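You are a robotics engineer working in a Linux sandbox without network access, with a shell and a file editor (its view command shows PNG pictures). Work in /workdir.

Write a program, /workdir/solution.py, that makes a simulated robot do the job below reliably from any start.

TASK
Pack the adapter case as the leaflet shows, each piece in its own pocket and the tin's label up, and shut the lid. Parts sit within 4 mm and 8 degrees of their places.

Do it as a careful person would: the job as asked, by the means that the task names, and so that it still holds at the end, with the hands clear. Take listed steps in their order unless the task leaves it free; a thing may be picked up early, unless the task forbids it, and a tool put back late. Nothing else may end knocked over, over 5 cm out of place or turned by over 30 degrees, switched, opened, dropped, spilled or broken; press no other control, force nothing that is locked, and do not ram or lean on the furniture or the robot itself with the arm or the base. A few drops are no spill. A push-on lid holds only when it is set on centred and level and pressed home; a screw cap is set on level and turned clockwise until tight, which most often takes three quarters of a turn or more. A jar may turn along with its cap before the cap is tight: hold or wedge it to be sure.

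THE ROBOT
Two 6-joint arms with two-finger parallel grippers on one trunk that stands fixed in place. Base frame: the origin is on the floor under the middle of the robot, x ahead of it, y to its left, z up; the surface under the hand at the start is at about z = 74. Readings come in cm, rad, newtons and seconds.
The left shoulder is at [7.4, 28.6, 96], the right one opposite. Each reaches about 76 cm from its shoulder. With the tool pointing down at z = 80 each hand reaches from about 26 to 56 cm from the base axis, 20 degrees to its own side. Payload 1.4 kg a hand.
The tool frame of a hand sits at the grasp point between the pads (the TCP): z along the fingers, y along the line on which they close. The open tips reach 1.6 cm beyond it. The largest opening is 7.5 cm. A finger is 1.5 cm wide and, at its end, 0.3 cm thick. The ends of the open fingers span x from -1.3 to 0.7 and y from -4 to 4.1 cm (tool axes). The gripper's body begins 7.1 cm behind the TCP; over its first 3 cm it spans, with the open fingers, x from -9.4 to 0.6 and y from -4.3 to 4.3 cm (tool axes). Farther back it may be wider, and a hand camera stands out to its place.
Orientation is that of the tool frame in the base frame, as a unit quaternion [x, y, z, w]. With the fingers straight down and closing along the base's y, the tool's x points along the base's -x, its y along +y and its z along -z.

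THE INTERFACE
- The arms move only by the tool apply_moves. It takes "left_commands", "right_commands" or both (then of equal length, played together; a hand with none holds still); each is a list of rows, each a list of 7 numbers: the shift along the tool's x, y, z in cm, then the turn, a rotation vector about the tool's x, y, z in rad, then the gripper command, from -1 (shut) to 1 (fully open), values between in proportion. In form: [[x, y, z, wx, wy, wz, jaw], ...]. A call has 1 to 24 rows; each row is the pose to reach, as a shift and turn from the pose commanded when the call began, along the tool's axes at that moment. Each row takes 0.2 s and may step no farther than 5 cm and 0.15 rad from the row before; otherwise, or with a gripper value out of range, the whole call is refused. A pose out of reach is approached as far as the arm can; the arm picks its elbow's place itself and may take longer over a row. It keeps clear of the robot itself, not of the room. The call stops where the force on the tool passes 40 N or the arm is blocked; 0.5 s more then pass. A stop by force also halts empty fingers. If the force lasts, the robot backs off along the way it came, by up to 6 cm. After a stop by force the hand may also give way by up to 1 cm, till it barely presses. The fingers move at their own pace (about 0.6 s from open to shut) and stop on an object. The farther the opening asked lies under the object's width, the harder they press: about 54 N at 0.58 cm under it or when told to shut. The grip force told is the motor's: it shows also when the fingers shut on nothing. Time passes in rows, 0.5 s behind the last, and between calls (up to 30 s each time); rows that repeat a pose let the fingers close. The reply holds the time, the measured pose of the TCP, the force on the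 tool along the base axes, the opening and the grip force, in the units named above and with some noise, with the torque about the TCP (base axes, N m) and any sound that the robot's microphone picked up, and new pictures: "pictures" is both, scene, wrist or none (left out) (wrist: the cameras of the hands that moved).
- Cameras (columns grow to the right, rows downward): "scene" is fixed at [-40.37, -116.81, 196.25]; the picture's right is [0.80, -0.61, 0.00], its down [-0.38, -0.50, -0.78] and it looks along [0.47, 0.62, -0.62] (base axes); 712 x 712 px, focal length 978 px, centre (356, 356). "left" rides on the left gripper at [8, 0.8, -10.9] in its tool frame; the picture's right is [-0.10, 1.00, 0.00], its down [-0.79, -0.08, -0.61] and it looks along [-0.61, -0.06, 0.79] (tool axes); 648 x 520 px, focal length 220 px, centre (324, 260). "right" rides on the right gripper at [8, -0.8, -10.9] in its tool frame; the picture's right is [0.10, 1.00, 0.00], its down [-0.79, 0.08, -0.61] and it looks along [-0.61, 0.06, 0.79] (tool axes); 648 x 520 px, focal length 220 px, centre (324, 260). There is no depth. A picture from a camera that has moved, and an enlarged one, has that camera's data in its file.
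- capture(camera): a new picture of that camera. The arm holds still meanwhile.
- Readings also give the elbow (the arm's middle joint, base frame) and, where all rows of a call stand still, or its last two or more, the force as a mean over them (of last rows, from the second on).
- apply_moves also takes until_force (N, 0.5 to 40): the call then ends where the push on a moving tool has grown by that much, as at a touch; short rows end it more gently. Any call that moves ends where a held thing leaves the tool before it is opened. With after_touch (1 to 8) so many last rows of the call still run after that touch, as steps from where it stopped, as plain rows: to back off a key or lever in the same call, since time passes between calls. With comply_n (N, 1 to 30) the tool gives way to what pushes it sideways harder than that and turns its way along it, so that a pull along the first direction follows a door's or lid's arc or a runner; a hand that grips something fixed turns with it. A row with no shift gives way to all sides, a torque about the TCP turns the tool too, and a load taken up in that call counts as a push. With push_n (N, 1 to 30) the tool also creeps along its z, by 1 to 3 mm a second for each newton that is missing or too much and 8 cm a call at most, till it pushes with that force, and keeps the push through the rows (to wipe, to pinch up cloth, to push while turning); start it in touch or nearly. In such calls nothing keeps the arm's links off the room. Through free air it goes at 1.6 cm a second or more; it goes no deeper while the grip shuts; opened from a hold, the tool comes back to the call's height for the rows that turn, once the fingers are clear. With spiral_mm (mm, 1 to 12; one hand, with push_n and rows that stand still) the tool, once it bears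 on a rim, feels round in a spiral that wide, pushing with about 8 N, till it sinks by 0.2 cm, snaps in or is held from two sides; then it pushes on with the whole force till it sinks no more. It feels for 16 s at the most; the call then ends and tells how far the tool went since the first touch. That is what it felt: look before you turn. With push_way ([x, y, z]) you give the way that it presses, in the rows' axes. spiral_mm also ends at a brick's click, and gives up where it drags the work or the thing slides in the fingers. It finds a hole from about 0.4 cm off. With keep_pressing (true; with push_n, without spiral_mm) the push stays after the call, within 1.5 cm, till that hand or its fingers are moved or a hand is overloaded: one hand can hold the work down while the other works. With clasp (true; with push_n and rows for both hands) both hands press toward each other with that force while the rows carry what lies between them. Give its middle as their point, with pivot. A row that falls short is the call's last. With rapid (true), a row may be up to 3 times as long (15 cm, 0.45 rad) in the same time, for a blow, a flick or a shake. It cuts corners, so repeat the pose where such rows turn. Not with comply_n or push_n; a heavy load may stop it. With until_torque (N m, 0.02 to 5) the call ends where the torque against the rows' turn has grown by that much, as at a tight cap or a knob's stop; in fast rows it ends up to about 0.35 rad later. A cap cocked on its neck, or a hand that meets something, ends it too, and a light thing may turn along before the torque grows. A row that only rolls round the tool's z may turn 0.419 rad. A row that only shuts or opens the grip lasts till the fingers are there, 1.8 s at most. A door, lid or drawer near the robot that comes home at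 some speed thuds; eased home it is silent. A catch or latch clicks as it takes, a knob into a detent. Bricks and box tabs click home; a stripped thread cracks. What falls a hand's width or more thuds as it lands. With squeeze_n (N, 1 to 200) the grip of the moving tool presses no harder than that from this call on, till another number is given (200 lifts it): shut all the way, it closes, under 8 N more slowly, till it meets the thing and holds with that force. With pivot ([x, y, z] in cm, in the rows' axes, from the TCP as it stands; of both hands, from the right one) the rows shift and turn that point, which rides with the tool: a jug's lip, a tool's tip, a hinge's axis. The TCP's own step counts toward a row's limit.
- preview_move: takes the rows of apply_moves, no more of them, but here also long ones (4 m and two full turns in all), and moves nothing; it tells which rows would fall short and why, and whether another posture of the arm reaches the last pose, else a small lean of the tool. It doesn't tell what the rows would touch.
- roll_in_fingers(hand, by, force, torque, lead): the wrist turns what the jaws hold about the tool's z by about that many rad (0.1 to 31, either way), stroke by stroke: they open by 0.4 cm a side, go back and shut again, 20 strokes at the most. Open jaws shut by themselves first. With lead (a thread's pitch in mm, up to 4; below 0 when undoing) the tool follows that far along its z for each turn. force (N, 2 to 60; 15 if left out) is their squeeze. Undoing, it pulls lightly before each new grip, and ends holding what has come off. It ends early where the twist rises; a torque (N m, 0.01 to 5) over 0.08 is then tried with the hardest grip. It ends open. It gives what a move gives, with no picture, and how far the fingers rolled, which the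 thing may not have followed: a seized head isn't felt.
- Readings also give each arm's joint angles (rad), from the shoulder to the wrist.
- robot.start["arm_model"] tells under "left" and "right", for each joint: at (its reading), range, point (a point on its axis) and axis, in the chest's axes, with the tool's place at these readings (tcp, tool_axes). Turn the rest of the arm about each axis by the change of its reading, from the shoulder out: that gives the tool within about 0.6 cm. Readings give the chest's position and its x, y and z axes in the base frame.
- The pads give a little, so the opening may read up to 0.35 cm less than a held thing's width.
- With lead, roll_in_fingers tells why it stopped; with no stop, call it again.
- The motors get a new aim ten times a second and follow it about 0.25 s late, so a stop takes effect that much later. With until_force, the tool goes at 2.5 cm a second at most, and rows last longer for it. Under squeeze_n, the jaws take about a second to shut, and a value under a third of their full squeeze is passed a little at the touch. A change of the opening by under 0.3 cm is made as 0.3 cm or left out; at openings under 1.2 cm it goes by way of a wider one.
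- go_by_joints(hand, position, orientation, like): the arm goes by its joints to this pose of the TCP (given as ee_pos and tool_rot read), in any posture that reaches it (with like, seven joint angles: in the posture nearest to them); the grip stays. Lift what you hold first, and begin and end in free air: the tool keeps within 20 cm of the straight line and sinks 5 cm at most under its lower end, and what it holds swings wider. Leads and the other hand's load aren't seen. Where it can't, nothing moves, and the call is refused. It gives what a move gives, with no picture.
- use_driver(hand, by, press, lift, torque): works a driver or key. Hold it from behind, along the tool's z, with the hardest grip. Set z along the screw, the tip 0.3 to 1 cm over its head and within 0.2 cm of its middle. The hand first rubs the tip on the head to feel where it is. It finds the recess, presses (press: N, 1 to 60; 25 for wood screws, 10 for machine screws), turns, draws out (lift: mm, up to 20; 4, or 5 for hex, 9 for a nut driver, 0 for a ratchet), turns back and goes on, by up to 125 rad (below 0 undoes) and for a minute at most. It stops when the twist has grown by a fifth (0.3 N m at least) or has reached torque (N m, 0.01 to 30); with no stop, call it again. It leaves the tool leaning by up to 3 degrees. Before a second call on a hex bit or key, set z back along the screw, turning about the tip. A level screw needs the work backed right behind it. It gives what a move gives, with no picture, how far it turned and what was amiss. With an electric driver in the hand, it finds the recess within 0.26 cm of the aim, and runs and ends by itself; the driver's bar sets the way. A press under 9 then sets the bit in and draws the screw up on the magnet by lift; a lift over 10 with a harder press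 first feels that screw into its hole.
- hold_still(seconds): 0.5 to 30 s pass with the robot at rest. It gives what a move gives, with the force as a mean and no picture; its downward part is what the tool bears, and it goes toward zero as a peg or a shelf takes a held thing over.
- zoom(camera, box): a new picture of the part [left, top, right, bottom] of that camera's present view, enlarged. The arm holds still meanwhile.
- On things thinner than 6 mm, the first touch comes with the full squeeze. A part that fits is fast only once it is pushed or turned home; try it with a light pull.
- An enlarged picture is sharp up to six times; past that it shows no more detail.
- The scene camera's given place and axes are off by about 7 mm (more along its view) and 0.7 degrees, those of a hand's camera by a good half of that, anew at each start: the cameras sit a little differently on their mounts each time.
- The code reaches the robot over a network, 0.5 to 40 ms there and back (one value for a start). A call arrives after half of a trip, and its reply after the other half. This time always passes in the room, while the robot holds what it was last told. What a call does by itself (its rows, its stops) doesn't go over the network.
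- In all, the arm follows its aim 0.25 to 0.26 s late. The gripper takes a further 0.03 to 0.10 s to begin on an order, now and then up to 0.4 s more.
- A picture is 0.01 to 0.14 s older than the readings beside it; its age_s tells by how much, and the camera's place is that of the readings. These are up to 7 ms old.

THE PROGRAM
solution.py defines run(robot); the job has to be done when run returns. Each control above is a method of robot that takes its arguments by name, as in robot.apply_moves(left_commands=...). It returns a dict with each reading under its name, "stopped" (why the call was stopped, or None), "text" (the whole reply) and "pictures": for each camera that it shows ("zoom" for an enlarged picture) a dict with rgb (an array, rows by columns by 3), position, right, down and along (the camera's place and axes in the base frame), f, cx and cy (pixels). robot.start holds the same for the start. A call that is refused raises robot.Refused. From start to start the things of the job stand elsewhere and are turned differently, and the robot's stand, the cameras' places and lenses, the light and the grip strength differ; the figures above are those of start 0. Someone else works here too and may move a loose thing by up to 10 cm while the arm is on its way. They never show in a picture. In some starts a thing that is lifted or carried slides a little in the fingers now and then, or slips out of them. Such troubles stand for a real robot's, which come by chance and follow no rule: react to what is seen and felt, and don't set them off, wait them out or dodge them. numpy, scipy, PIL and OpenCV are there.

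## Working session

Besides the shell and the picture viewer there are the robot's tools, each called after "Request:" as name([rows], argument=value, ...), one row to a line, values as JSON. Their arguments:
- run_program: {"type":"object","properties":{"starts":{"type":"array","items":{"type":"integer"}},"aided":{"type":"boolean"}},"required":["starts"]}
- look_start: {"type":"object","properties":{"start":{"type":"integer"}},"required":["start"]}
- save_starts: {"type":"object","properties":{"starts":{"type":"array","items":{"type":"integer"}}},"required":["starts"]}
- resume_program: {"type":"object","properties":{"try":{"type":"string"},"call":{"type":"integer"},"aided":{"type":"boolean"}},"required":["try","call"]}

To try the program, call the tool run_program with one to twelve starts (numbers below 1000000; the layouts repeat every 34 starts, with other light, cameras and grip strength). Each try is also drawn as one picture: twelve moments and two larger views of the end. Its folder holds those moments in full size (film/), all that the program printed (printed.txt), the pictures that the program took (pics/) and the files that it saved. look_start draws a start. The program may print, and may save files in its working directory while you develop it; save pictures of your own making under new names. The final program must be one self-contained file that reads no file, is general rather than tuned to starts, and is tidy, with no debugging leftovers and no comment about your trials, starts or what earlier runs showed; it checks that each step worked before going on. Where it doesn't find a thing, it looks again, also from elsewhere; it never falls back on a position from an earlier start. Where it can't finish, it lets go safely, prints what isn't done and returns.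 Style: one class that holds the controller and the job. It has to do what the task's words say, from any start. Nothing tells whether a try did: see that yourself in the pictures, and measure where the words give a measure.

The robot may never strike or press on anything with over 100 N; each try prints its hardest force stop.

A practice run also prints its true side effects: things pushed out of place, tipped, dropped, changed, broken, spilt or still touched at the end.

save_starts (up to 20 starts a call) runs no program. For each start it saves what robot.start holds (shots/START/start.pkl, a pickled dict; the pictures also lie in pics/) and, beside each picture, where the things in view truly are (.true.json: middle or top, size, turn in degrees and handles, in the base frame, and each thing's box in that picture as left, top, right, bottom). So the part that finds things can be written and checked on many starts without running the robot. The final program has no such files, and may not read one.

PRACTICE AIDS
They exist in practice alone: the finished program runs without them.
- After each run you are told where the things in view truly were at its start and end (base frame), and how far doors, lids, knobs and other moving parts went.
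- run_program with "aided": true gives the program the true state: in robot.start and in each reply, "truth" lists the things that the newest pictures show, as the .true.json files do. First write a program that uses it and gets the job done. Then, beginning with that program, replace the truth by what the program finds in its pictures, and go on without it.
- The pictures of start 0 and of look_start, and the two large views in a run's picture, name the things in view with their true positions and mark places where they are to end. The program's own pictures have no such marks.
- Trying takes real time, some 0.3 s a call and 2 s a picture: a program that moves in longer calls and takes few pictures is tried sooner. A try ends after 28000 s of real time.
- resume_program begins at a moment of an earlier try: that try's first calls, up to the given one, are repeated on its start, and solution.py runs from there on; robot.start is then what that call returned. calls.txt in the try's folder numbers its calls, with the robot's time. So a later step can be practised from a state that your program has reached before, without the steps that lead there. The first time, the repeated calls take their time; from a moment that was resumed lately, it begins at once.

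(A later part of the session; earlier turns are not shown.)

```bash
cd /workdir/dev; cat src/e_case.py src/f_pieces.py src/g_survey.py
```

```text
    # ---- Finding the case, and learning the robot's errors from it ----

    def empty_pockets(self):
        filled = {piece.pocket for piece in self.pieces if piece.seat is not None}
        return [pocket for index, pocket in enumerate(POCKETS) if index not in filled]

    def case_outline(self, eye):
        """The edges of the yellow floors, the coloured dots and the blue walls, seen from eye."""
        edges = []
        for x, y, radius, floor in self.empty_pockets():
            out = circle(int(16 + 10 * radius))
            rims = ((floor, radius), (FOAM - CHAMFER, radius), (FOAM, radius + CHAMFER))
            for z, size in rims:
                points, shown = [x, y, z] + size * out, np.ones(len(out), bool)
                for other_z, other_size in rims:
                    if other_z != z:
                        crossing = points + (eye - points) * (other_z - z) / (eye[2] - z)
                        shown &= norm(crossing[:, :2] - [x, y], axis=1) < other_size - 0.1 * (floor in (z, other_z))
                edges.append(edge('yellowness', points[shown], out[shown]))
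        for x in POCKETS[2:6, 0]:
            edges.append(edge('brightness', [x, DOT_ROW, FOAM] + DOT_RADIUS * circle(20), circle(20)))
        for out in circle(4).round():
            along, distance = np.cross([0, 0, 1], out), abs(out[:2]) @ INNER_WALLS
            extent = abs(along[:2]) @ INNER_WALLS - 1
            points = out * distance + np.outer(np.arange(-extent, extent, 0.5), along)
            if abs(eye @ out - distance) > 0.5:
                edges.append(edge('blueness', points + [0, 0, FOAM if eye @ out < distance else RIM], -out))
        return edges

    def flatten(self, view, colours, height, lid):
        """The view's colour maps as a plan of the bench at this height; 0 where nothing shows."""
        pixels = self.project(view, inv(self.camera(view)), BENCH + [0, 0, height])
        sight = self.open_sight(view, lid)
        return cv2.GaussianBlur(np.dstack([sample(view.maps[name] * sight, pixels) for name in colours]), (0, 0), 1)

    def spot_case(self, view):
        """The case's rough pose in a view, with a score."""
        def pattern(local):
            beyond = (abs(local) - INNER_WALLS).max(-1)
            weights = np.zeros(beyond.shape + (4,))
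            weights[beyond < 1.8] = 0, -0.6, 0, 0.2
            weights[beyond < 0.6] = -1, 0, 1.5, -0.3
            weights[beyond < 0] = -0.7, 0.6, -0.5, -1
            for pockets, weight in ((POCKETS, 0), (self.empty_pockets(), (2, 0, -1, -1))):
                for pocket in pockets:
                    weights[norm(local - pocket[:2], axis=-1) < pocket[2]] = weight
            return weights

        yaws = self.estimate[3] + np.radians(np.arange(-40, 41, 5) if self.case_known else np.arange(0, 360, 6))
        return slide(self.flatten(view, ('yellow', 'dark', 'blue', 'green'), FOAM, False), pattern, 14.5, yaws)

    def sight_case(self, view):
        """The case's pose in the camera's frame, or None. What is seen goes into the estimate."""
        from_base = inv(self.camera(view))
        sight = self.open_sight(view, pieces=self.pieces)
        fit = None
        if view.arm.case_views >= 2:
            fit = self.fit_outline(view, from_base @ self.case(), self.case_outline, (0.9, 0.6, 0.35, 0.2, 0.12),
                                   np.array([0.8, 0.8, 0.4, 0.012, 0.012, 0.05]), sight)
        if fit is None or fit.matched < 50 or fit.share < 0.65:
            spot = self.spot_case(view)
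            if spot.score < 0.22:
                return None
            fit = self.fit_outline(view, from_base @ spot.pose, self.case_outline, (1.6, 1.2, 0.9, 0.6, 0.35, 0.2, 0.12),
                                   np.array([2, 2, 2, 0.07, 0.07, 0.1]),
                                   self.open_sight(view, lid=False, pieces=[view.arm.held.piece] if view.arm.held else []))
            if fit.matched < 90 or fit.share < 0.65:
                return None
        self.note_case(view, fit)
        return fit.pose

    def note_case(self, view, fit):
        """Learn from a fit of the case. One that is far from the estimate means that the case was moved."""
        wrist = (inv(self.mount(view.arm) @ fit.pose) @ [0, 0, -16, 1])[:3]
        play = np.diag([0.12] * 3 + [0.005] * 3)
        play[:3, 3:] = np.cross(wrist, play[3:, 3:]).T
        weight = inv(np.linalg.cholesky(fit.covariance + play @ play.T))

        def misfit(estimate):
            return weight @ to_vector(inv(self.camera(view, estimate) @ fit.pose) @ self.case(estimate))

        outcome = self.learn(misfit) if self.case_known else None
        if outcome is None or outcome[2] > 45:
            seen, free = self.camera(view) @ fit.pose, [0, 1, 3]
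            self.estimate[free] = seen[0, 3], seen[1, 3], np.arctan2(seen[1, 0], seen[0, 0])
            self.covariance[free, :] = self.covariance[:, free] = 0
            self.covariance[free, free] = 100, 100, 1
            outcome = self.learn(misfit)
        self.estimate, self.covariance, _ = outcome
        self.case_known = True
        view.arm.case_views += 1

    def sight_fingertips(self, views):
        """Learn how the camera sits on the hand from where the tips show in views with one opening."""
        view, arm = views[0], views[0].arm
        brightest = np.max([other.maps['brightness'] for other in views], 0)
        tips = np.array([(0.7, sign * (view.opening / 2 + 0.15), FINGERTIP - 0.3) for sign in (-1, 1)])
        _, blobs = cv2.connectedComponents((brightest < 0.36).astype(np.uint8))
        seen = []
        for column, _ in self.project(view, inv(arm.mount), tips):
            rows, columns = np.nonzero(np.isin(blobs, blobs[-1, blobs[-1] > 0]))
            near = abs(columns - column) < 0.14 * view.f
            if not near.any():
                return
            top = near & (rows < rows[near].min() + 4)
            seen.append((columns[top].mean(), rows[near].min() - 0.5))
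        estimate, covariance, misfit = self.learn(
            lambda estimate: (self.project(view, inv(self.mount(arm, estimate)), tips) - seen).ravel() / 0.7)
        if misfit < 40:
            self.estimate, self.covariance = estimate, covariance


    def sight_lid(self, view):
        """Note the lid's angle: the one at which it covers the most blue and the least of mat and foam."""
        weights = (view.maps['blue'] - view.maps['green'] - 0.5 * view.maps['dark']) * self.open_sight(view, lid=False)
        angles, scores = np.radians(np.arange(106)), []
        for pixels in self.project(view, inv(self.camera(view)) @ self.lid(angles), corners(*LID_BOX)):
            covered = cv2.fillConvexPoly(np.zeros(view.shape, np.uint8), cv2.convexHull(pixels.astype(np.int32)), 1)
            scores.append(weights[covered > 0].sum())
        self.lid_angle = angles[np.argmax(scores)]
    # ---- Finding the leaflet and the pieces ----

    def find_leaflet(self, views):
        """The leaflet's board, known by the line where its white foot meets the green mat."""
        def pattern(local):
            along, behind = abs(local[..., 0]), local[..., 1]
            weights = np.where((along < 21) & (behind > 0), 1.0, -1.0) * (abs(behind) < 2) * (along < 24)
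            return np.dstack([weights, -weights])

        plans = sum(self.flatten(view, ('white', 'green'), 0, True) for view in views)
        plans[BENCH[..., 0] < 42] = 0
        spot = slide(plans / (plans.sum(-1, keepdims=True) + 0.3), pattern, 24, np.radians(np.arange(-135, -44, 1.5)))
        if spot.score > 0.3:
            self.leaflet = spot.pose @ turn(0, -LEAFLET_LEAN)

    @staticmethod
    def probes(piece):
        """Points that show a piece's colour and points just beyond it, seen from +x +z."""
        top, ring = np.array([0, 0, piece.half]), circle(12)
        if piece.colour == 'white':
            return ring * (piece.radius - 0.35) + top, np.vstack([ring * (piece.radius + 0.45), ring * (piece.radius - 1.15)]) + top
        if piece.colour == 'orange':
            return ring * (piece.radius - 0.7) + top, ring * (piece.radius + 0.3) + top
        front, around = ring[[-2, -1, 0, 1, 2]] * (piece.radius - 0.15), ring * (piece.radius + 0.5)
        inside = [front + level * top for level in (-0.8, 0, 0.8)] + [ring[3:10] * (piece.radius - 0.2) + top]
        return np.vstack(inside), np.vstack([around[np.r_[-3:4]] - top, around[3:10] + top])

    def likeness(self, view, sight, piece, middles, axis):
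        """How well the view shows the piece at each of these middles, and how much it could tell there."""
        camera = self.camera(view)
        from_base, colour = inv(camera), view.maps[piece.colour]
        inside, outside = self.probes(piece)
        toward = camera[:3, 3] - middles
        pixels = self.project(view, from_base, middles + [0, 0, axis[2] * piece.half])
        weight = sample(sight, pixels) * (view.f / 14 / norm(toward, axis=1)).clip(0, 1.5) ** 2
        size = max(int(2.2 * piece.radius * view.f / norm(toward, axis=1).min()), 3)
        near = (weight > 0) & (sample(cv2.blur(colour, (size, size)), pixels) > 0.03)
        ends = np.where((toward[near] @ axis)[:, None] < 0, -axis, axis)
        turned = np.swapaxes(frame_along(ends, toward[near]), 1, 2)

        def share(image, points):
            where = self.project(view, from_base, middles[near, None] + points @ turned)
            shown = sample(sight, where)
            return (sample(image, where) * shown).sum(1) / (shown.sum(1) + 0.5), shown.mean(1)

        score = np.zeros(len(middles))
        own, shown = share(colour, inside)
        score[near] = own * (0.75 + 0.25 * share(view.maps['green'], outside)[0]) - share(colour, outside)[0]
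        weight[near] *= shown**2
        return score, weight

    @staticmethod
    def postures(piece):
        """The ways a piece can rest on a level surface, standing first. A lying one has its y axis level."""
        lying = shift(0, 0, min(piece.girth, piece.radius + 0.25)) @ turn(2, np.radians(np.arange(0, 180, 22.5))) @ turn(1, np.pi / 2)
        return [shift(0, 0, piece.half)] + list(lying) * int(piece.half > 0.7 * piece.radius)

    def spot_piece(self, views, piece, posture, around=None, reach=0.0, on_foam=False):
        """The place that looks most like the piece resting there in this posture, with a score."""
        cell = 0.3 if around is None else min(0.3, reach / 15)
        low, high = ((15, -54), (80, 60)) if around is None else (around[:2] - reach, around[:2] + reach)
        axes = *map(np.arange, low, high, (cell, cell)), [TABLE + on_foam * FOAM + posture[2, 3]]
        grid = np.stack(np.meshgrid(*axes, indexing='ij'), -1)[:, :, 0]
        middles = grid.reshape(-1, 3)
        beside = box_gap(middles, self.case(), *CASE_ROOM)
        free = beside < 0 if on_foam else beside > piece.radius - 0.7
        for other in self.pieces:
            if other is not piece and self.place_of(other) is not None:
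                apart = norm(middles[:, :2] - self.place_of(other)[:2, 3], axis=1)
                free &= apart > other.radius + max(piece.radius - 0.7, 0.6)
        sharp, wide, total = np.zeros((3,) + grid.shape[:2])
        for view in views:
            score, weight = (part.reshape(total.shape) for part in
                             self.likeness(view, self.open_sight(view), piece, middles, posture[:3, 2]))
            sharp += weight * score
            wide += weight * cv2.dilate(score, np.ones((3, 3)))
            total += weight
        scores = np.where(free.reshape(total.shape), (wide + 0.2 * sharp) / (1.2 * total + 0.15), -1)
        at = np.unravel_index(scores.argmax(), scores.shape)
        return Record(score=scores[at], pose=shift(grid[at] - posture[:3, 3]) @ posture)

    @staticmethod
    def piece_outline(piece, eye):
        """The rims and flanks of a piece that show from eye; an adapter's hexagon is left out."""
        parts, out = [], circle(40)
        for (radius, z), (next_radius, next_z) in zip(piece.section, np.roll(piece.section, -1, 0)):
            if 0 < radius < piece.radius + 0.25:
                every = 1 if radius > 0.5 else 3
                parts.append(edge(None, out[::every] * radius + [0, 0, z], out[::every]))
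                if radius == next_radius and abs(next_z - z) > 0.7 and norm(eye[:2]) > radius:
                    for side in (-1, 1):
                        angle = np.arctan2(eye[1], eye[0]) + side * np.arccos(radius / norm(eye[:2]))
                        normal = turn(2, angle)[:3, 0]
                        heights = np.arange(min(z, next_z) + 0.1, max(z, next_z), 0.2)
                        parts.append(edge(None, normal * (radius + 0.002) + np.outer(heights, [0, 0, 1]), normal, [0, 0, 1]))
        points, outward, tangent = joined(parts)
        rays = points[:, None] + unit(eye - points)[:, None] * np.r_[0.03, 0.08, 0.15:6:0.2][:, None]
        shown = ~within_section(rays, piece.section).any(1)
        return [edge(None, points[shown], outward[shown], tangent[shown])]

    def fit_piece(self, view, piece, guess, spread):
        """A piece's exact pose in the camera's frame, within about spread of guess, with a score."""
        def outline(eye):
            return self.piece_outline(piece, eye)

        sight = self.open_sight(view, lid=False)
        found = self.hunt(view, guess, outline, np.array(spread), sight)
        found.pose = self.fit_outline(view, found.pose, outline, (0.05, 0.035), np.array(spread), sight).pose
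        return found

    def sight_piece(self, view, piece, pose):
        """Look for a loose piece at or near pose, also in other postures, and note how it rests."""
        camera = self.camera(view)
        on_foam = box_gap(pose[None, :3, 3], self.case(), *CASE_ROOM)[0] < 0

        def fit(guess):
            leeway = (0.008, 0.008) if guess[2, 2] > 0.999 else (0.05, 0.05) if guess[2, 2] > 0.5 else (0.15, 0.03)
            return self.fit_piece(view, piece, inv(camera) @ guess, (0.35, 0.35, 0.3, *leeway, 1e-4))

        fits, postures = [fit(pose)], self.postures(piece)
        for group in (postures[:1], postures[1:]):
            spots = [self.spot_piece([view], piece, posture, pose[:3, 3], 2.5, on_foam) for posture in group]
            fits += [fit(spot.pose) for spot in spots if spot.score > 0.15]
            best = max(fits, key=lambda found: found.score)
            if best.score > SURE:
                break
        if best.score < LIKELY:
            return False
        piece.pose = camera @ best.pose
        return True

    def sight_held(self, view):
        """Note how the piece sits in the hand; it may have slid or swung between the fingers."""
        held, mount = view.arm.held, self.mount(view.arm)
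        fits = []
        for spread in ((0.15, 0.05, 0.15, 0.004, 0.02, 1e-4), (0.4, 0.05, 0.5, 0.004, 0.12, 1e-4), (0.8, 0.05, 0.8, 0.004, 0.4, 1e-4)):
            fits.append(self.fit_piece(view, held.piece, inv(mount) @ held.pose, spread))
            if fits[-1].score > SURE:
                break
        best = max(fits, key=lambda found: found.score)
        if best.score > LIKELY:
            held.pose = mount @ best.pose
        return best.score > LIKELY
    # ---- Looking round ----

    @staticmethod
    def bench_points():
        """Points over the part of the bench where a piece might be."""
        points = BENCH[::5, ::5].reshape(-1, 3) + [0, 0, 2]
        return points[(abs(points[:, 0] - 47) < 30) & (abs(points[:, 1] - 3) < 54)]

    def in_sight(self, cameras, points):
        """How well each camera pose shows each point: 0 outside a wide view or behind the lid."""
        x, y, z = np.moveaxis(apply(inv(cameras), points), -1, 0)
        shown = (abs(x) < 1.3 * z) & (y > -1.08 * z) & (y < -0.12 * z)
        lid, (low, high) = inv(self.lid()), np.array(LID_BOX) + [[-1], [1]]
        start, end = apply(lid, cameras[..., None, :3, 3]), apply(lid, points)
        bounds = np.sort([(bound - start) / (end - start + 1e-9) for bound in (low, high)], 0)
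        behind = np.maximum(bounds[0].max(-1), 0) < np.minimum(bounds[1].min(-1), 0.95)
        return (shown & ~behind) * ramp(np.sqrt(x * x + y * y + z * z), 70, 30)

    def look_toward(self, arms, points, earlier=()):
        """Take a wide view from the high pose that shows the points best, unlike the earlier views."""
        grid = np.meshgrid(np.arange(24, 72, 5), np.arange(-48, 54, 6), np.radians(np.arange(-150, 151, 30)),
                           np.radians([-15, 0, 15, 30]))
        x, y, yaw, tilt = (axis.ravel() for axis in grid)
        poses = shift(np.c_[x, y, 0 * x + 96]) @ pointing_down(yaw, tilt)
        points = points[::len(points) // 150 + 1]
        options = []
        for arm in arms:
            q = self.solve(arm, poses)
            ok = within_limits(q) & ((x < 52) | (self.leaflet is not None))
            merit = self.in_sight(poses[ok] @ self.mount(arm), points).mean(-1)
            for view in earlier:
                if view.arm is arm:
                    merit *= 0.3 + 0.7 * ramp(norm(q[ok] - view.q, axis=1), 0, 1.3)
            options += [(merit[i], arm, q[ok][i]) for i in np.argsort(-merit)[:40] if merit[i] > 0.01]
        for _, arm, q in sorted(options, key=lambda option: -option[0]):
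            if self.clearance(arm, q, arm.opening, alone=True) > 2 and self.engage(arm, self.frames(arm, q)[-1]):
                return self.look_wide(arm)
        return None

    def look_over_case(self, arms, earlier=()):
        return self.look_toward(arms, apply(self.case(), np.c_[POCKETS[:, :2], [FOAM] * len(POCKETS)]), earlier)

    def find_case_again(self, arm):
        """Look at the case from above, and if need be from elsewhere, in case it was moved."""
        views = []
        for arms in ([arm], [arm], self.arms, self.arms):
            view = self.look_over_case(arms, views)
            if view:
                if self.sight_case(view) is not None:
                    return True
                views.append(view)
        return False

    def survey(self):
        """Look over the bench with both hands, calibrate them on the case and find everything."""
        views = []
        for arm in self.arms:
            self.park(arm)
        for arm in self.arms:
            for x, y, yaw, tilt in ((34, 36, 10, 0), (46, 26, -10, 30), (47, 7, -30, 22), (33, 6, -10, 0)):
                pose = shift(x, -y * arm.side, 99) @ pointing_down(np.radians(-yaw * arm.side), np.radians(tilt))
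                if self.engage(arm, pose):
                    views.append(self.look_wide(arm))
            self.sight_fingertips([view for view in views if view.arm is arm])
        useful = [view for view in sorted(views, key=lambda view: -self.spot_case(view).score)
                  if self.sight_case(view) is not None]
        if not self.case_known:
            return False
        self.find_leaflet(views)
        for arm in self.arms[::-1]:
            for _ in range(4):
                view = arm.case_views < 3 and self.look_over_case([arm], useful)
                if view:
                    self.sight_case(view)
                    useful.append(view)
                    views.append(view)
        self.find_leaflet(views)
        for piece in self.pieces:
            spot = self.spot_piece(views, piece, self.postures(piece)[0])
            piece.pose = spot.pose if spot.score > 0.45 else None
        hidden = self.bench_points()
        for view in views:
            hidden = hidden[self.in_sight(self.camera(view), hidden) < 0.5]
        for piece in self.pieces:
            if piece.pose is None:
                self.search(piece, hidden[norm(hidden - self.lid()[:3, 3], axis=1) < 20])
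        return True

    def search(self, piece, likely):
        """Look for a piece round the likely points, then all over the bench."""
        views = []
        for hidden, tries in ((likely, 4), (self.bench_points(), 9)):
            for _ in range(tries):
                view = len(hidden) and self.look_toward(self.arms, hidden, views)
                if not view:
                    break
                self.sight_case(view)
                if self.pick_out(view, piece):
                    return True
                views.append(view)
                hidden = hidden[self.in_sight(self.camera(view), hidden) < 0.5]
        return False

    def pick_out(self, view, piece):
        """Take a closer look at the places of a wide view that are most like the piece."""
        spots = [self.spot_piece([view], piece, posture, on_foam=on_foam)
                 for posture in self.postures(piece) for on_foam in (False, True)]
        for _ in range(3):
            spot = max(spots, key=lambda other: other.score)
            if spot.score < 0.2:
                break
            if self.sight_piece(self.look_at(view.arm, spot.pose[:3, 3], piece.radius + 3), piece, spot.pose):
                return True
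            for other in spots:
                other.score *= norm((other.pose - spot.pose)[:3, 3]) > 2
        return False
```

```bash
cd /workdir/dev; cat src/h_plan.py src/i_act.py src/j_job.py src/z_tail.py; cat hook_log.py; cat build.sh
```

```text
    # ---- Planning ----

    def pocket_pose(self, piece, foot=None):
        """The pose, in the case's frame, of a piece in its pocket or with its foot at some height over it."""
        x, y, _, floor = POCKETS[piece.pocket]
        return shift(x, y, (floor if foot is None else foot) + piece.half)

    def ring_round(self, piece):
        """The ring that a hub goes into; None for the other pieces."""
        return next((other for other in self.pieces if other.pocket == piece.pocket and other.radius > piece.radius), None)

    def mouth(self, piece):
        """The height of the rim that a piece has to pass: the foam's, or for a hub its ring's."""
        ring = self.ring_round(piece)
        return POCKETS[piece.pocket, 3] + 2 * ring.half if ring else FOAM

    def release_height(self, piece):
        """How low the foot of a piece can be held in its pocket with the fingertips still clear."""
        return max(POCKETS[piece.pocket, 3] + 0.15, max(self.mouth(piece), RIM - 0.15) + 1.1 - piece.half - piece.waist)

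    @staticmethod
    def grips(piece, lying=False):
        """Poses of the tool in a piece's frame, one for each tilt. A lying piece is taken with the very tips."""
        tilts, depth = (LYING_TILTS, 1.1) if lying else (TILTS, 0.8)
        return shift(0, 0, piece.waist) @ pointing_down(0 * tilts, tilts) @ shift(0, 0, -depth)

    @staticmethod
    def span(piece):
        """How far the fingers are opened to go round a piece."""
        return min(2 * piece.girth + 1.5, MAX_OPENING)

    def stances(self, arm, piece, pose, grips, opening, lifts):
        """For each grip the best tool pose round the axis of the piece at pose, and its merit (-inf: none).

        The hand has to be clear and within reach there and when raised by each of the lifts.
        """
        tools = pose @ turn(2, SPINS) @ grips[:, None]
        room, spare = np.where(abs(tools[..., 2, 1]) < 0.05 + abs(pose[2, 2]), 1.0, 0), np.full(tools.shape[:2], 0.25)
        for lift in lifts:
            q = self.solve(arm, shift(0, 0, lift) @ tools)
            spare = np.minimum(spare, np.minimum(q - JOINT_LOW, JOINT_HIGH - q).min(-1))
        for lift in lifts:
            ok = (spare > 0) & (room > 0)
            q = self.solve(arm, shift(0, 0, lift) @ tools[ok])
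            room[ok] = np.minimum(room[ok], self.clearance(arm, q, opening, skip=piece, alone=True, surfaces=False))
        eyes = (tools @ self.mount(arm))[..., None, :3, 3]
        sight = self.lid_gap(eyes + (pose[:3, 3] - eyes) * np.linspace(0, 0.8, 8)[:, None], self.lid()).min(-1)
        twist = abs(self.solve(arm, tools)[..., 4:] - [np.pi / 2, 0]).sum(-1)
        merit = np.where((spare > 0) & (room > 0) & (sight > 0.5),
                         2 * np.sqrt(abs(room)) + 4 * spare + 0.2 * sight.clip(0, 3) - 0.2 * twist, -np.inf)
        return merit.max(1), tools[np.arange(len(grips)), merit.argmax(1)]

    def at_bench(self, arm, piece, pose, grips):
        return self.stances(arm, piece, pose, grips, self.span(piece), (0, STAND_OFF / 2, STAND_OFF))

    def at_pocket(self, arm, piece, grips):
        pose = self.case() @ self.pocket_pose(piece, self.release_height(piece))
        return self.stances(arm, piece, pose, grips, 2 * piece.radius + 0.5, (0, 1.5, STAND_OFF))

    def resting_places(self, piece, near):
        """Poses on free parts of the bench from which a piece can be taken to its pocket, the nearest first."""
        points = np.array([(x, y, TABLE + piece.half) for x in range(26, 56, 5) for y in range(-35, 36, 5)], float)
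        room = box_gap(points, self.case(), CASE_ROOM[0], (11.5, 17, 12))
        for other in self.pieces:
            if other is not piece and other.pose is not None:
                room = np.minimum(room, piece_gap(points, other.pose, other))
        points = points[room > piece.radius + 2.5]
        grips, angle = self.grips(piece), self.lid_angle
        self.lid_angle = LID_OPEN
        places = np.array([self.at_pocket(arm, piece, grips)[0] for arm in self.arms])
        self.lid_angle = angle
        for spot in shift(points[np.argsort(norm(points - near, axis=1))]):
            if any(np.isfinite(self.at_bench(arm, piece, spot, grips)[0] + place).any()
                   for arm, place in zip(self.arms, places) if np.isfinite(place).any()):
                yield spot

    def plan_pick(self, piece, direct=True):
        """The arm and tool pose to take a piece with, bound for its pocket or else for a better place."""
        lying = piece.pose[2, 2] < 0.5
        grips = self.grips(piece, lying)
        poses = [piece.pose] + [piece.pose @ turn(1, np.pi)] * int(lying and piece.colour != 'dark')
        options = [(arm, pose) for arm in self.arms for pose in poses]
        merit, tools = map(np.array, zip(*(self.at_bench(arm, piece, pose, grips) for arm, pose in options)))
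        merit -= 1.2 * np.arccos(-grips[:, 2, 2])
        if np.isinf(merit).all():
            return None
        total = merit + [self.at_pocket(arm, piece, grips)[0] if direct else [-np.inf] for arm, _ in options]
        if np.isinf(total).all():
            for spot in self.resting_places(piece, piece.pose[:3, 3]):
                total = merit + [self.at_bench(arm, piece, spot, grips)[0] for arm, _ in options]
                if np.isfinite(total).any():
                    break
            else:
                return None
        index, grip = np.unravel_index(total.argmax(), total.shape)
        return Record(arm=options[index][0], pose=options[index][1], tool=tools[index, grip])

    # ---- Picking and placing ----

    def pick(self, piece, plan):
        """Take a piece up. False if it is not in the hand afterwards."""
        arm, piece.pose = plan.arm, plan.pose
        self.set_opening(arm, self.span(piece))
        if not self.engage(arm, shift(0, 0, STAND_OFF) @ plan.tool):
            return False
        raised = STAND_OFF
        for _ in range(5):
            expected = piece.pose
            if not self.sight_piece(self.look_at(arm, expected[:3, 3], piece.radius + 3), piece, expected):
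                piece.pose, piece.last_seen = None, expected[:3, 3]
                break
            moved, lean = (piece.pose - plan.pose)[:3, 3], np.cross(plan.pose[:3, 2], piece.pose[:3, 2])
            if norm(moved) > 1.3 or norm(lean) > 0.12:
                break
            goal = shift(moved) @ plan.tool
            off = (goal - self.tool(arm))[:3, 3]
            if raised == 0 and norm(off) < 0.2:
                return self.grasp(arm, piece)
            if raised and norm(off[:2]) > 0.3 and not self.glide(arm, shift(0, 0, raised) @ goal):
                break
            raised = 0
            if not self.steer(arm, goal, 0.08):
                break
        self.rise(arm, STAND_OFF - raised + 1)
        return False

    def grasp(self, arm, piece):
        """Shut the fingers on the piece between them and lift it."""
        self.set_opening(arm, 0, squeeze_n=SQUEEZE)
        if abs(arm.opening - 2 * piece.radius + 0.1) > 0.45:
            self.set_opening(arm, self.span(piece))
            self.rise(arm)
            return False
        pose = inv(self.tool(arm)) @ piece.pose
        pose[:3, :3] = frame_along(unit(pose[:3, 2] * [1, 0, 1]), [0, 1, 0]) @ turn(2, np.pi / 2)[:3, :3]
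        pose[1, 3] = 0
        arm.held, piece.pose = Record(piece=piece, pose=pose), None
        return self.rise(arm) and self.check_hold(arm)

    def check_hold(self, arm):
        """Look closely at the piece in the hand. False if it doesn't show there."""
        if arm.held and not self.sight_held(self.look_at(arm, (self.tool(arm) @ arm.held.pose)[:3, 3], arm.held.piece.girth + 1.5)):
            self.set_opening(arm, 0)
            return False
        return arm.held is not None

    def place(self, arm):
        """Put the piece in the hand into its pocket. False if it is not seated afterwards."""
        piece, grip = arm.held.piece, arm.held.pose
        merit, tools = self.at_pocket(arm, piece, inv(grip)[None])
        if np.isinf(merit[0]):
            return self.set_down(arm)
        if not self.engage(arm, shift(0, 0, STAND_OFF) @ tools[0]):
            return False
        low, mouth = self.release_height(piece), self.mouth(piece)
        foot = low + STAND_OFF
        for _ in range(12):
            view = self.look_at(arm, (self.case() @ self.pocket_pose(piece))[:3, 3], 7.5)
            case = self.sight_case(view)
            if case is None or not self.check_hold(arm):
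                break
            now = inv(self.mount(arm) @ case) @ arm.held.pose
            off, foot = norm(now[:2, 3] - POCKETS[piece.pocket, :2]), now[2, 3] - piece.half
            if off > 1.5 or norm(to_vector(inv(grip) @ arm.held.pose) * [1, 1, 1, 8, 8, 0]) > 0.7:
                break
            if off < 0.2 and foot < min(low + 0.3, mouth - 0.35):
                return self.release(arm)
            entering = (off < 0.08 and foot < mouth + 0.5) or (off < 0.2 and foot < mouth - 0.25)
            goal = self.pocket_pose(piece, low if entering else mouth + (0.15 if off < 0.5 else 0.8))
            goal[:3, :3] = frame_along(np.array([0, 0, 1.0]), now[:3, 0])
            goal = self.tool(arm) @ arm.held.pose @ inv(now) @ goal @ inv(arm.held.pose)
            if not (self.glide(arm, goal, 0.4) if entering else self.steer(arm, goal, 0.04)):
                break
        self.rise(arm, max(low + STAND_OFF + 1 - foot, 1))
        return False

    def release(self, arm):
        """Let the piece go in its pocket, rise and see whether it sits there."""
        piece, arm.held = arm.held.piece, None
        piece.seat = self.pocket_pose(piece)
        widths = np.minimum(2 * piece.radius + np.array([1.2, 0.8, 0.5]), MAX_OPENING)
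        fitting = (width for width in widths if self.clearance(arm, arm.q, width, skip=piece, surfaces=False) > 0.1)
        self.set_opening(arm, next(fitting, widths[-1]))
        self.rise(arm)
        return self.check_seat(self.look_at(arm, self.place_of(piece)[:3, 3], 7.5), piece)

    def check_seat(self, view, piece):
        """Whether the piece sits home in its pocket. If not, it counts as loose again."""
        case = self.sight_case(view)
        case = inv(self.camera(view)) @ self.case() if case is None else case
        fit = max((self.fit_piece(view, piece, case @ shift(0, 0, up) @ piece.seat, (0.1, 0.1, 0.3, lean, lean, 1e-4))
                   for up, lean in ((0, 0.02), (0.7, 0.1))), key=lambda found: found.score)
        off = inv(case @ piece.seat) @ fit.pose
        if fit.score > LIKELY and norm(off[:3, 3]) < 0.3 and off[2, 2] > np.cos(np.radians(6)):
            return True
        piece.pose = self.camera(view) @ fit.pose if fit.score > LIKELY else None
        piece.last_seen, piece.seat = self.place_of(piece)[:3, 3], None
        return False

    def set_down(self, arm):
        """Stand the piece in the hand on a free spot from which it can be taken to its pocket."""
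        piece = arm.held.piece
        for spot in self.resting_places(piece, self.tool(arm)[:3, 3]):
            merit, tools = self.at_bench(arm, piece, spot, inv(arm.held.pose)[None])
            if np.isinf(merit[0]):
                continue
            grip = arm.held.pose
            if not (self.engage(arm, shift(0, 0, STAND_OFF) @ tools[0]) and self.check_hold(arm)):
                return False
            self.glide(arm, shift(0, 0, -0.3) @ tools[0] @ grip @ inv(arm.held.pose), 0.5)
            piece.pose, arm.held = spot, None
            self.set_opening(arm, self.span(piece))
            return self.rise(arm)
        return False

    # ---- The lid ----

    def lid_path(self, angles, along, leans, tilt, flip):
        """Tool poses that lead the lid through these angles, with the open fingers astride its free edge.

        The tool leans toward the hinge as the lid does, within the bounds leans, and sideways by tilt.
        It begins with the edge midway between the fingers and ends with the finger that bears it in touch.
        """
        length, thickness = -LID_BOX[0][1], LID_BOX[1][2]
        lean = np.clip(np.pi / 2 - angles, *leans)
        askew = lean + angles - np.pi / 2
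        pushing = 0 < angles[-1] < angles[0]
        slack = (MAX_OPENING - thickness * np.cos(askew)) * (0.5 + (pushing - 0.5) * ramp(abs(angles - angles[0]), 0, 0.4))
        depth = 1.5 + thickness * np.sin(askew).clip(0)
        rim = (shift(HINGE) @ turn(0, -angles) @ [along, -length, 0, 1])[:, :3]
        return (self.case() @ shift(rim) @ turn(0, lean) @ turn(1, np.pi) @ shift(np.c_[0 * slack, MAX_OPENING / 2 - slack, depth])
                @ turn(1, tilt) @ turn(2, flip) @ shift(0, 0, -FINGERTIP))

    def plan_lid(self, angles):
        """The hold on the lid's edge that can follow it farthest through these angles."""
        bounds = [np.radians([low, high]) for low in (-15, 5, 20, 35, 45) for high in (-15, -5, 5, 20, 35, 50) if low <= high]
        best = Record(merit=0, tools=[])
        for arm, along, leans, tilt, flip in product(self.arms, (-9.3, -3.9, 3.9, 9.3), bounds, (0, -0.4, 0.4, -0.7, 0.7), (0, np.pi)):
            tools = self.lid_path(angles, along, leans, tilt, flip)
            q = self.solve(arm, tools @ shift(np.outer([0, -4], [0, 0, 1]))[:, None])
            spare = np.minimum(q - JOINT_LOW, JOINT_HIGH - q).min((0, 2))
            count = np.argmin(np.r_[spare > 0, False])
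            bonus = 5 * spare[:count].min(initial=0.3) - 0.05 * abs(along) - abs(tilt) - leans[0]
            if count and count + bonus > best.merit:
                points, radii = self.balls(arm, q[0, :count], MAX_OPENING)
                lids = self.lid(angles[:count])
                ok = (np.maximum(box_gap(points, lids, *LID_BOX), -box_gap(points, lids, *LID_HOLLOW)) - radii).min(-1) > -0.3
                ok &= self.clearance(arm, q[0, :count], MAX_OPENING, lid=False, alone=True) > 0
                count = np.argmin(np.r_[ok, False])
                if count and count + bonus > best.merit:
                    best = Record(arm=arm, tools=tools[:count], merit=count + bonus)
        return best

    def swing_lid(self, goal):
        """Guide the lid toward an angle. Shutting, it rests on one finger, which is drawn out at the end."""
        angles = np.linspace(self.lid_angle, goal, int(abs(goal - self.lid_angle) / 0.06) + 2)
        plan = self.plan_lid(angles)
        if len(plan.tools) < np.sum(abs(angles - goal) > np.radians(11 if goal else 50)):
            return False
        arm = plan.arm
        self.set_opening(arm, MAX_OPENING)
        if not (self.engage(arm, plan.tools[0] @ shift(0, 0, -4)) and self.glide(arm, plan.tools[0])):
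            return False
        done = self.follow(arm, [arm.q, *self.solve(arm, plan.tools)], 1.2)
        self.glide(arm, self.tool(arm) @ shift(0, 0, -4), 0.4)
        self.lid_angle = goal
        view = self.look_toward([arm], apply(self.lid(), corners(*LID_BOX)))
        if view:
            self.sight_lid(view)
        return done and abs(self.lid_angle - goal) < np.radians(14)

    def fetch_from_behind_lid(self, piece):
        """Raise the lid off a piece that it overhangs, move the piece away and open the lid again."""
        if self.swing_lid(LID_UPRIGHT):
            plan = self.plan_pick(piece, direct=False)
            if plan and self.pick(piece, plan):
                self.set_down(plan.arm)
        return not any(arm.held for arm in self.arms) and self.swing_lid(LID_OPEN)

    # ---- The job ----

    def pack(self, piece):
        """Get one piece into its pocket, from whatever state the last step left it in."""
        for _ in range(12):
            holder = next((arm for arm in self.arms if arm.held), None)
            if piece.seat is not None:
                return True
            if holder:
                if not self.place(holder) and holder.held:
                    self.find_case_again(holder)
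            elif piece.pose is None:
                points = self.bench_points()
                near = points[:0] if piece.last_seen is None else points[norm((points - piece.last_seen)[:, :2], axis=1) < 14]
                if not self.search(piece, near):
                    return False
            elif plan := self.plan_pick(piece):
                self.pick(piece, plan)
            elif not self.fetch_from_behind_lid(piece):
                return False
        return piece.seat is not None

    def run(self):
        if self.survey() and all(self.pack(piece) for piece in self.pieces):
            print('lid', self.swing_lid(0))
        for arm in self.arms:
            self.park(arm)
        print([piece.name for piece in self.pieces if piece.seat is None])


def run(robot):
    Packer(robot).run()

    # dev logging
    tag=('wide',None)
    def log(self,*a):
        with open('trace.txt','a') as f: print(*a,file=f)
    def dev_wrap(self):
        import pickle,copy,time,sys
        self.devlog=[];rb=self.robot;me=self;self.stack=[];self.tp={}
        def truth(r):
            me.truth=r['truth']
            for t in r['truth']:
                c=np.array(t.get('centre',[0,0,0]));k=t['name']
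                if k=='brass adapter' or any(w in k for w in('plug','carton','leaflet')): continue
                if k in me.tp and norm(me.tp[k]-c)>0.6 and not any(a.held and a.held.piece.name.split()[0] in k and a.held.piece.name.split()[-1] in k for a in me.arms): me.log('   TRUTH moved',k,me.tp[k],c,t.get('tilt'))
                me.tp[k]=c
        class Spy:
            start=rb.start;Refused=rb.Refused
            def __getattr__(s,n):
                def call(**k):
                    r=getattr(rb,n)(**k)
                    if 'truth' in r: truth(r)
                    if n=='zoom': me.raws.append(r['pictures']['zoom']['rgb'])
                    if n!='zoom' and 'time_s' in r:
                        me.now=r['time_s']
                        x=[l for l in r['text'].split('\n') if l and not l.startswith(('left_','right_','chest','time','truth','left joints allow','right joints allow'))]
                        if x or r['stopped']: me.log('   !!',r['time_s'],n,r['stopped'],x)
                    return r
                return call
        self.robot=Spy();self.truth=None;self.now=0
        shoot=self.shoot
        def sh(arm,boxes):
            self.raws=[];v=shoot(arm,boxes)
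            n,pc=self.stack[-1] if self.stack else ('',None)
            self.tag=('wide' if len(boxes)==2 else n,pc or (arm.held and arm.held.piece.name) or None)
            self.devlog.append(dict(tag=self.tag[0],piece=self.tag[1],arm=arm.name,mount=arm.mount,home=(arm.home,arm.home_point),q=v.q,opening=v.opening,png=cv2.imencode('.jpg',np.hstack(self.raws),[1,97,cv2.IMWRITE_JPEG_SAMPLING_FACTOR,cv2.IMWRITE_JPEG_SAMPLING_FACTOR_444])[1],f=v.f,centre=v.centre,gain=arm.gain,
               est=self.estimate.copy(),cov=self.covariance.copy(),pieces=copy.deepcopy(self.pieces),held=arm.held and (arm.held.piece.name,arm.held.pose.copy()),truth=self.truth,leaflet=self.leaflet,lid=self.lid_angle,time=self.now,known=self.case_known))
            self.log('  view',len(self.devlog)-1,*self.tag,arm.name,self.now);return v
        self.shoot=sh
        for n in ('pick','place','set_down','plan_pick','grasp','release','engage','sight_piece','sight_held','sight_case','route','swing_lid','plan_lid','fetch_from_behind_lid','search','pick_out','sight_lid','check_seat','check_hold','fit_piece','find_case_again','press_lid','survey','inspect','let_go'):
            if hasattr(self,n):
                def w(n=n,f=getattr(self,n)):
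                    def g(*a,**k):
                        nm=[x.name for x in a if hasattr(x,'name')]
                        pc=[x.name for x in a if hasattr(x,'section')]+[x.held.piece.name for x in a if getattr(x,'held',None)]
                        self.stack.append((n,pc[0] if pc else None))
                        t=time.time();r=f(*a,**k);self.stack.pop()
                        if n=='plan_pick' and r: s=(r.arm.name,'tilt %.0f'%np.degrees(np.arccos(-r.tool[2,2])),r.tool[:3,3].round(1))
                        elif n=='plan_lid' and len(r.tools): s=(r.arm.name,len(r.tools),len(a[0]),round(r.merit,2))
                        elif n=='fit_piece': s='%.2f'%r.score;self.lastfit=r
                        elif n=='sight_lid': s=(r,np.degrees(self.lid_angle).round())
                        elif n=='sight_held' and r:
                            s=r;h=a[0].arm.held
                            self.log('     held',h.pose[:3,3].round(2),'%.1f'%np.degrees(np.arctan2(h.pose[0,2],-h.pose[2,2])),'op',a[0].opening)
                            if len(self.stack)>1 and self.stack[-2][0]=='place' and self.lastcase is not None:
                                now=inv(self.mount(a[0].arm)@self.lastcase)@h.pose
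                                self.log('     servo',(now[:2,3]-POCKETS[h.piece.pocket,:2]).round(2),'foot %.2f'%(now[2,3]-h.piece.half),'lean %.1f'%np.degrees(np.arccos(now[2,2])))
                        elif n=='sight_case': s=r is not None;self.lastcase=r
                        elif n=='route': s=r is not None
                        else: s=r
                        if n=='check_seat' and self.lastcase is not None:
                            ff=self.fit_piece(a[0],a[1],self.lastcase@self.pocket_pose(a[1]),(0.1,0.1,0.3,0.02,0.02,1e-4));o=inv(self.lastcase@self.pocket_pose(a[1]))@ff.pose
                            self.log('     seat',a[1].name,o[:3,3].round(2),'eye',unit(inv(ff.pose)[:3,3]).round(2))
                        if not(n in('engage','route','sight_case','sight_held','sight_piece','check_hold') and s in (True,np.True_)): self.log('  ',n,nm,s,'%.1fs'%(time.time()-t))
                        return r
                    return g
                setattr(self,n,w())
    def dev_run(self):
        import pickle,traceback
        self.dev_wrap()
        try: self.run()
        except Exception: print(traceback.format_exc())
        pickle.dump(self.devlog,open('log.pkl','wb'))
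#!/bin/bash
# build.sh [hook ...]: with hooks the dev logger runs
cd /workdir/dev
if [ -n "$1" ]; then cat src/[a-y]_*.py "$@" src/z_tail.py | sed 's/Packer(robot).run()/Packer(robot).dev_run()/' > ../solution.py
else cat src/[a-y]_*.py src/z_tail.py > ../solution.py; fi
cp ../solution.py sol.py
python -c "import sol" && wc -l ../solution.py
```

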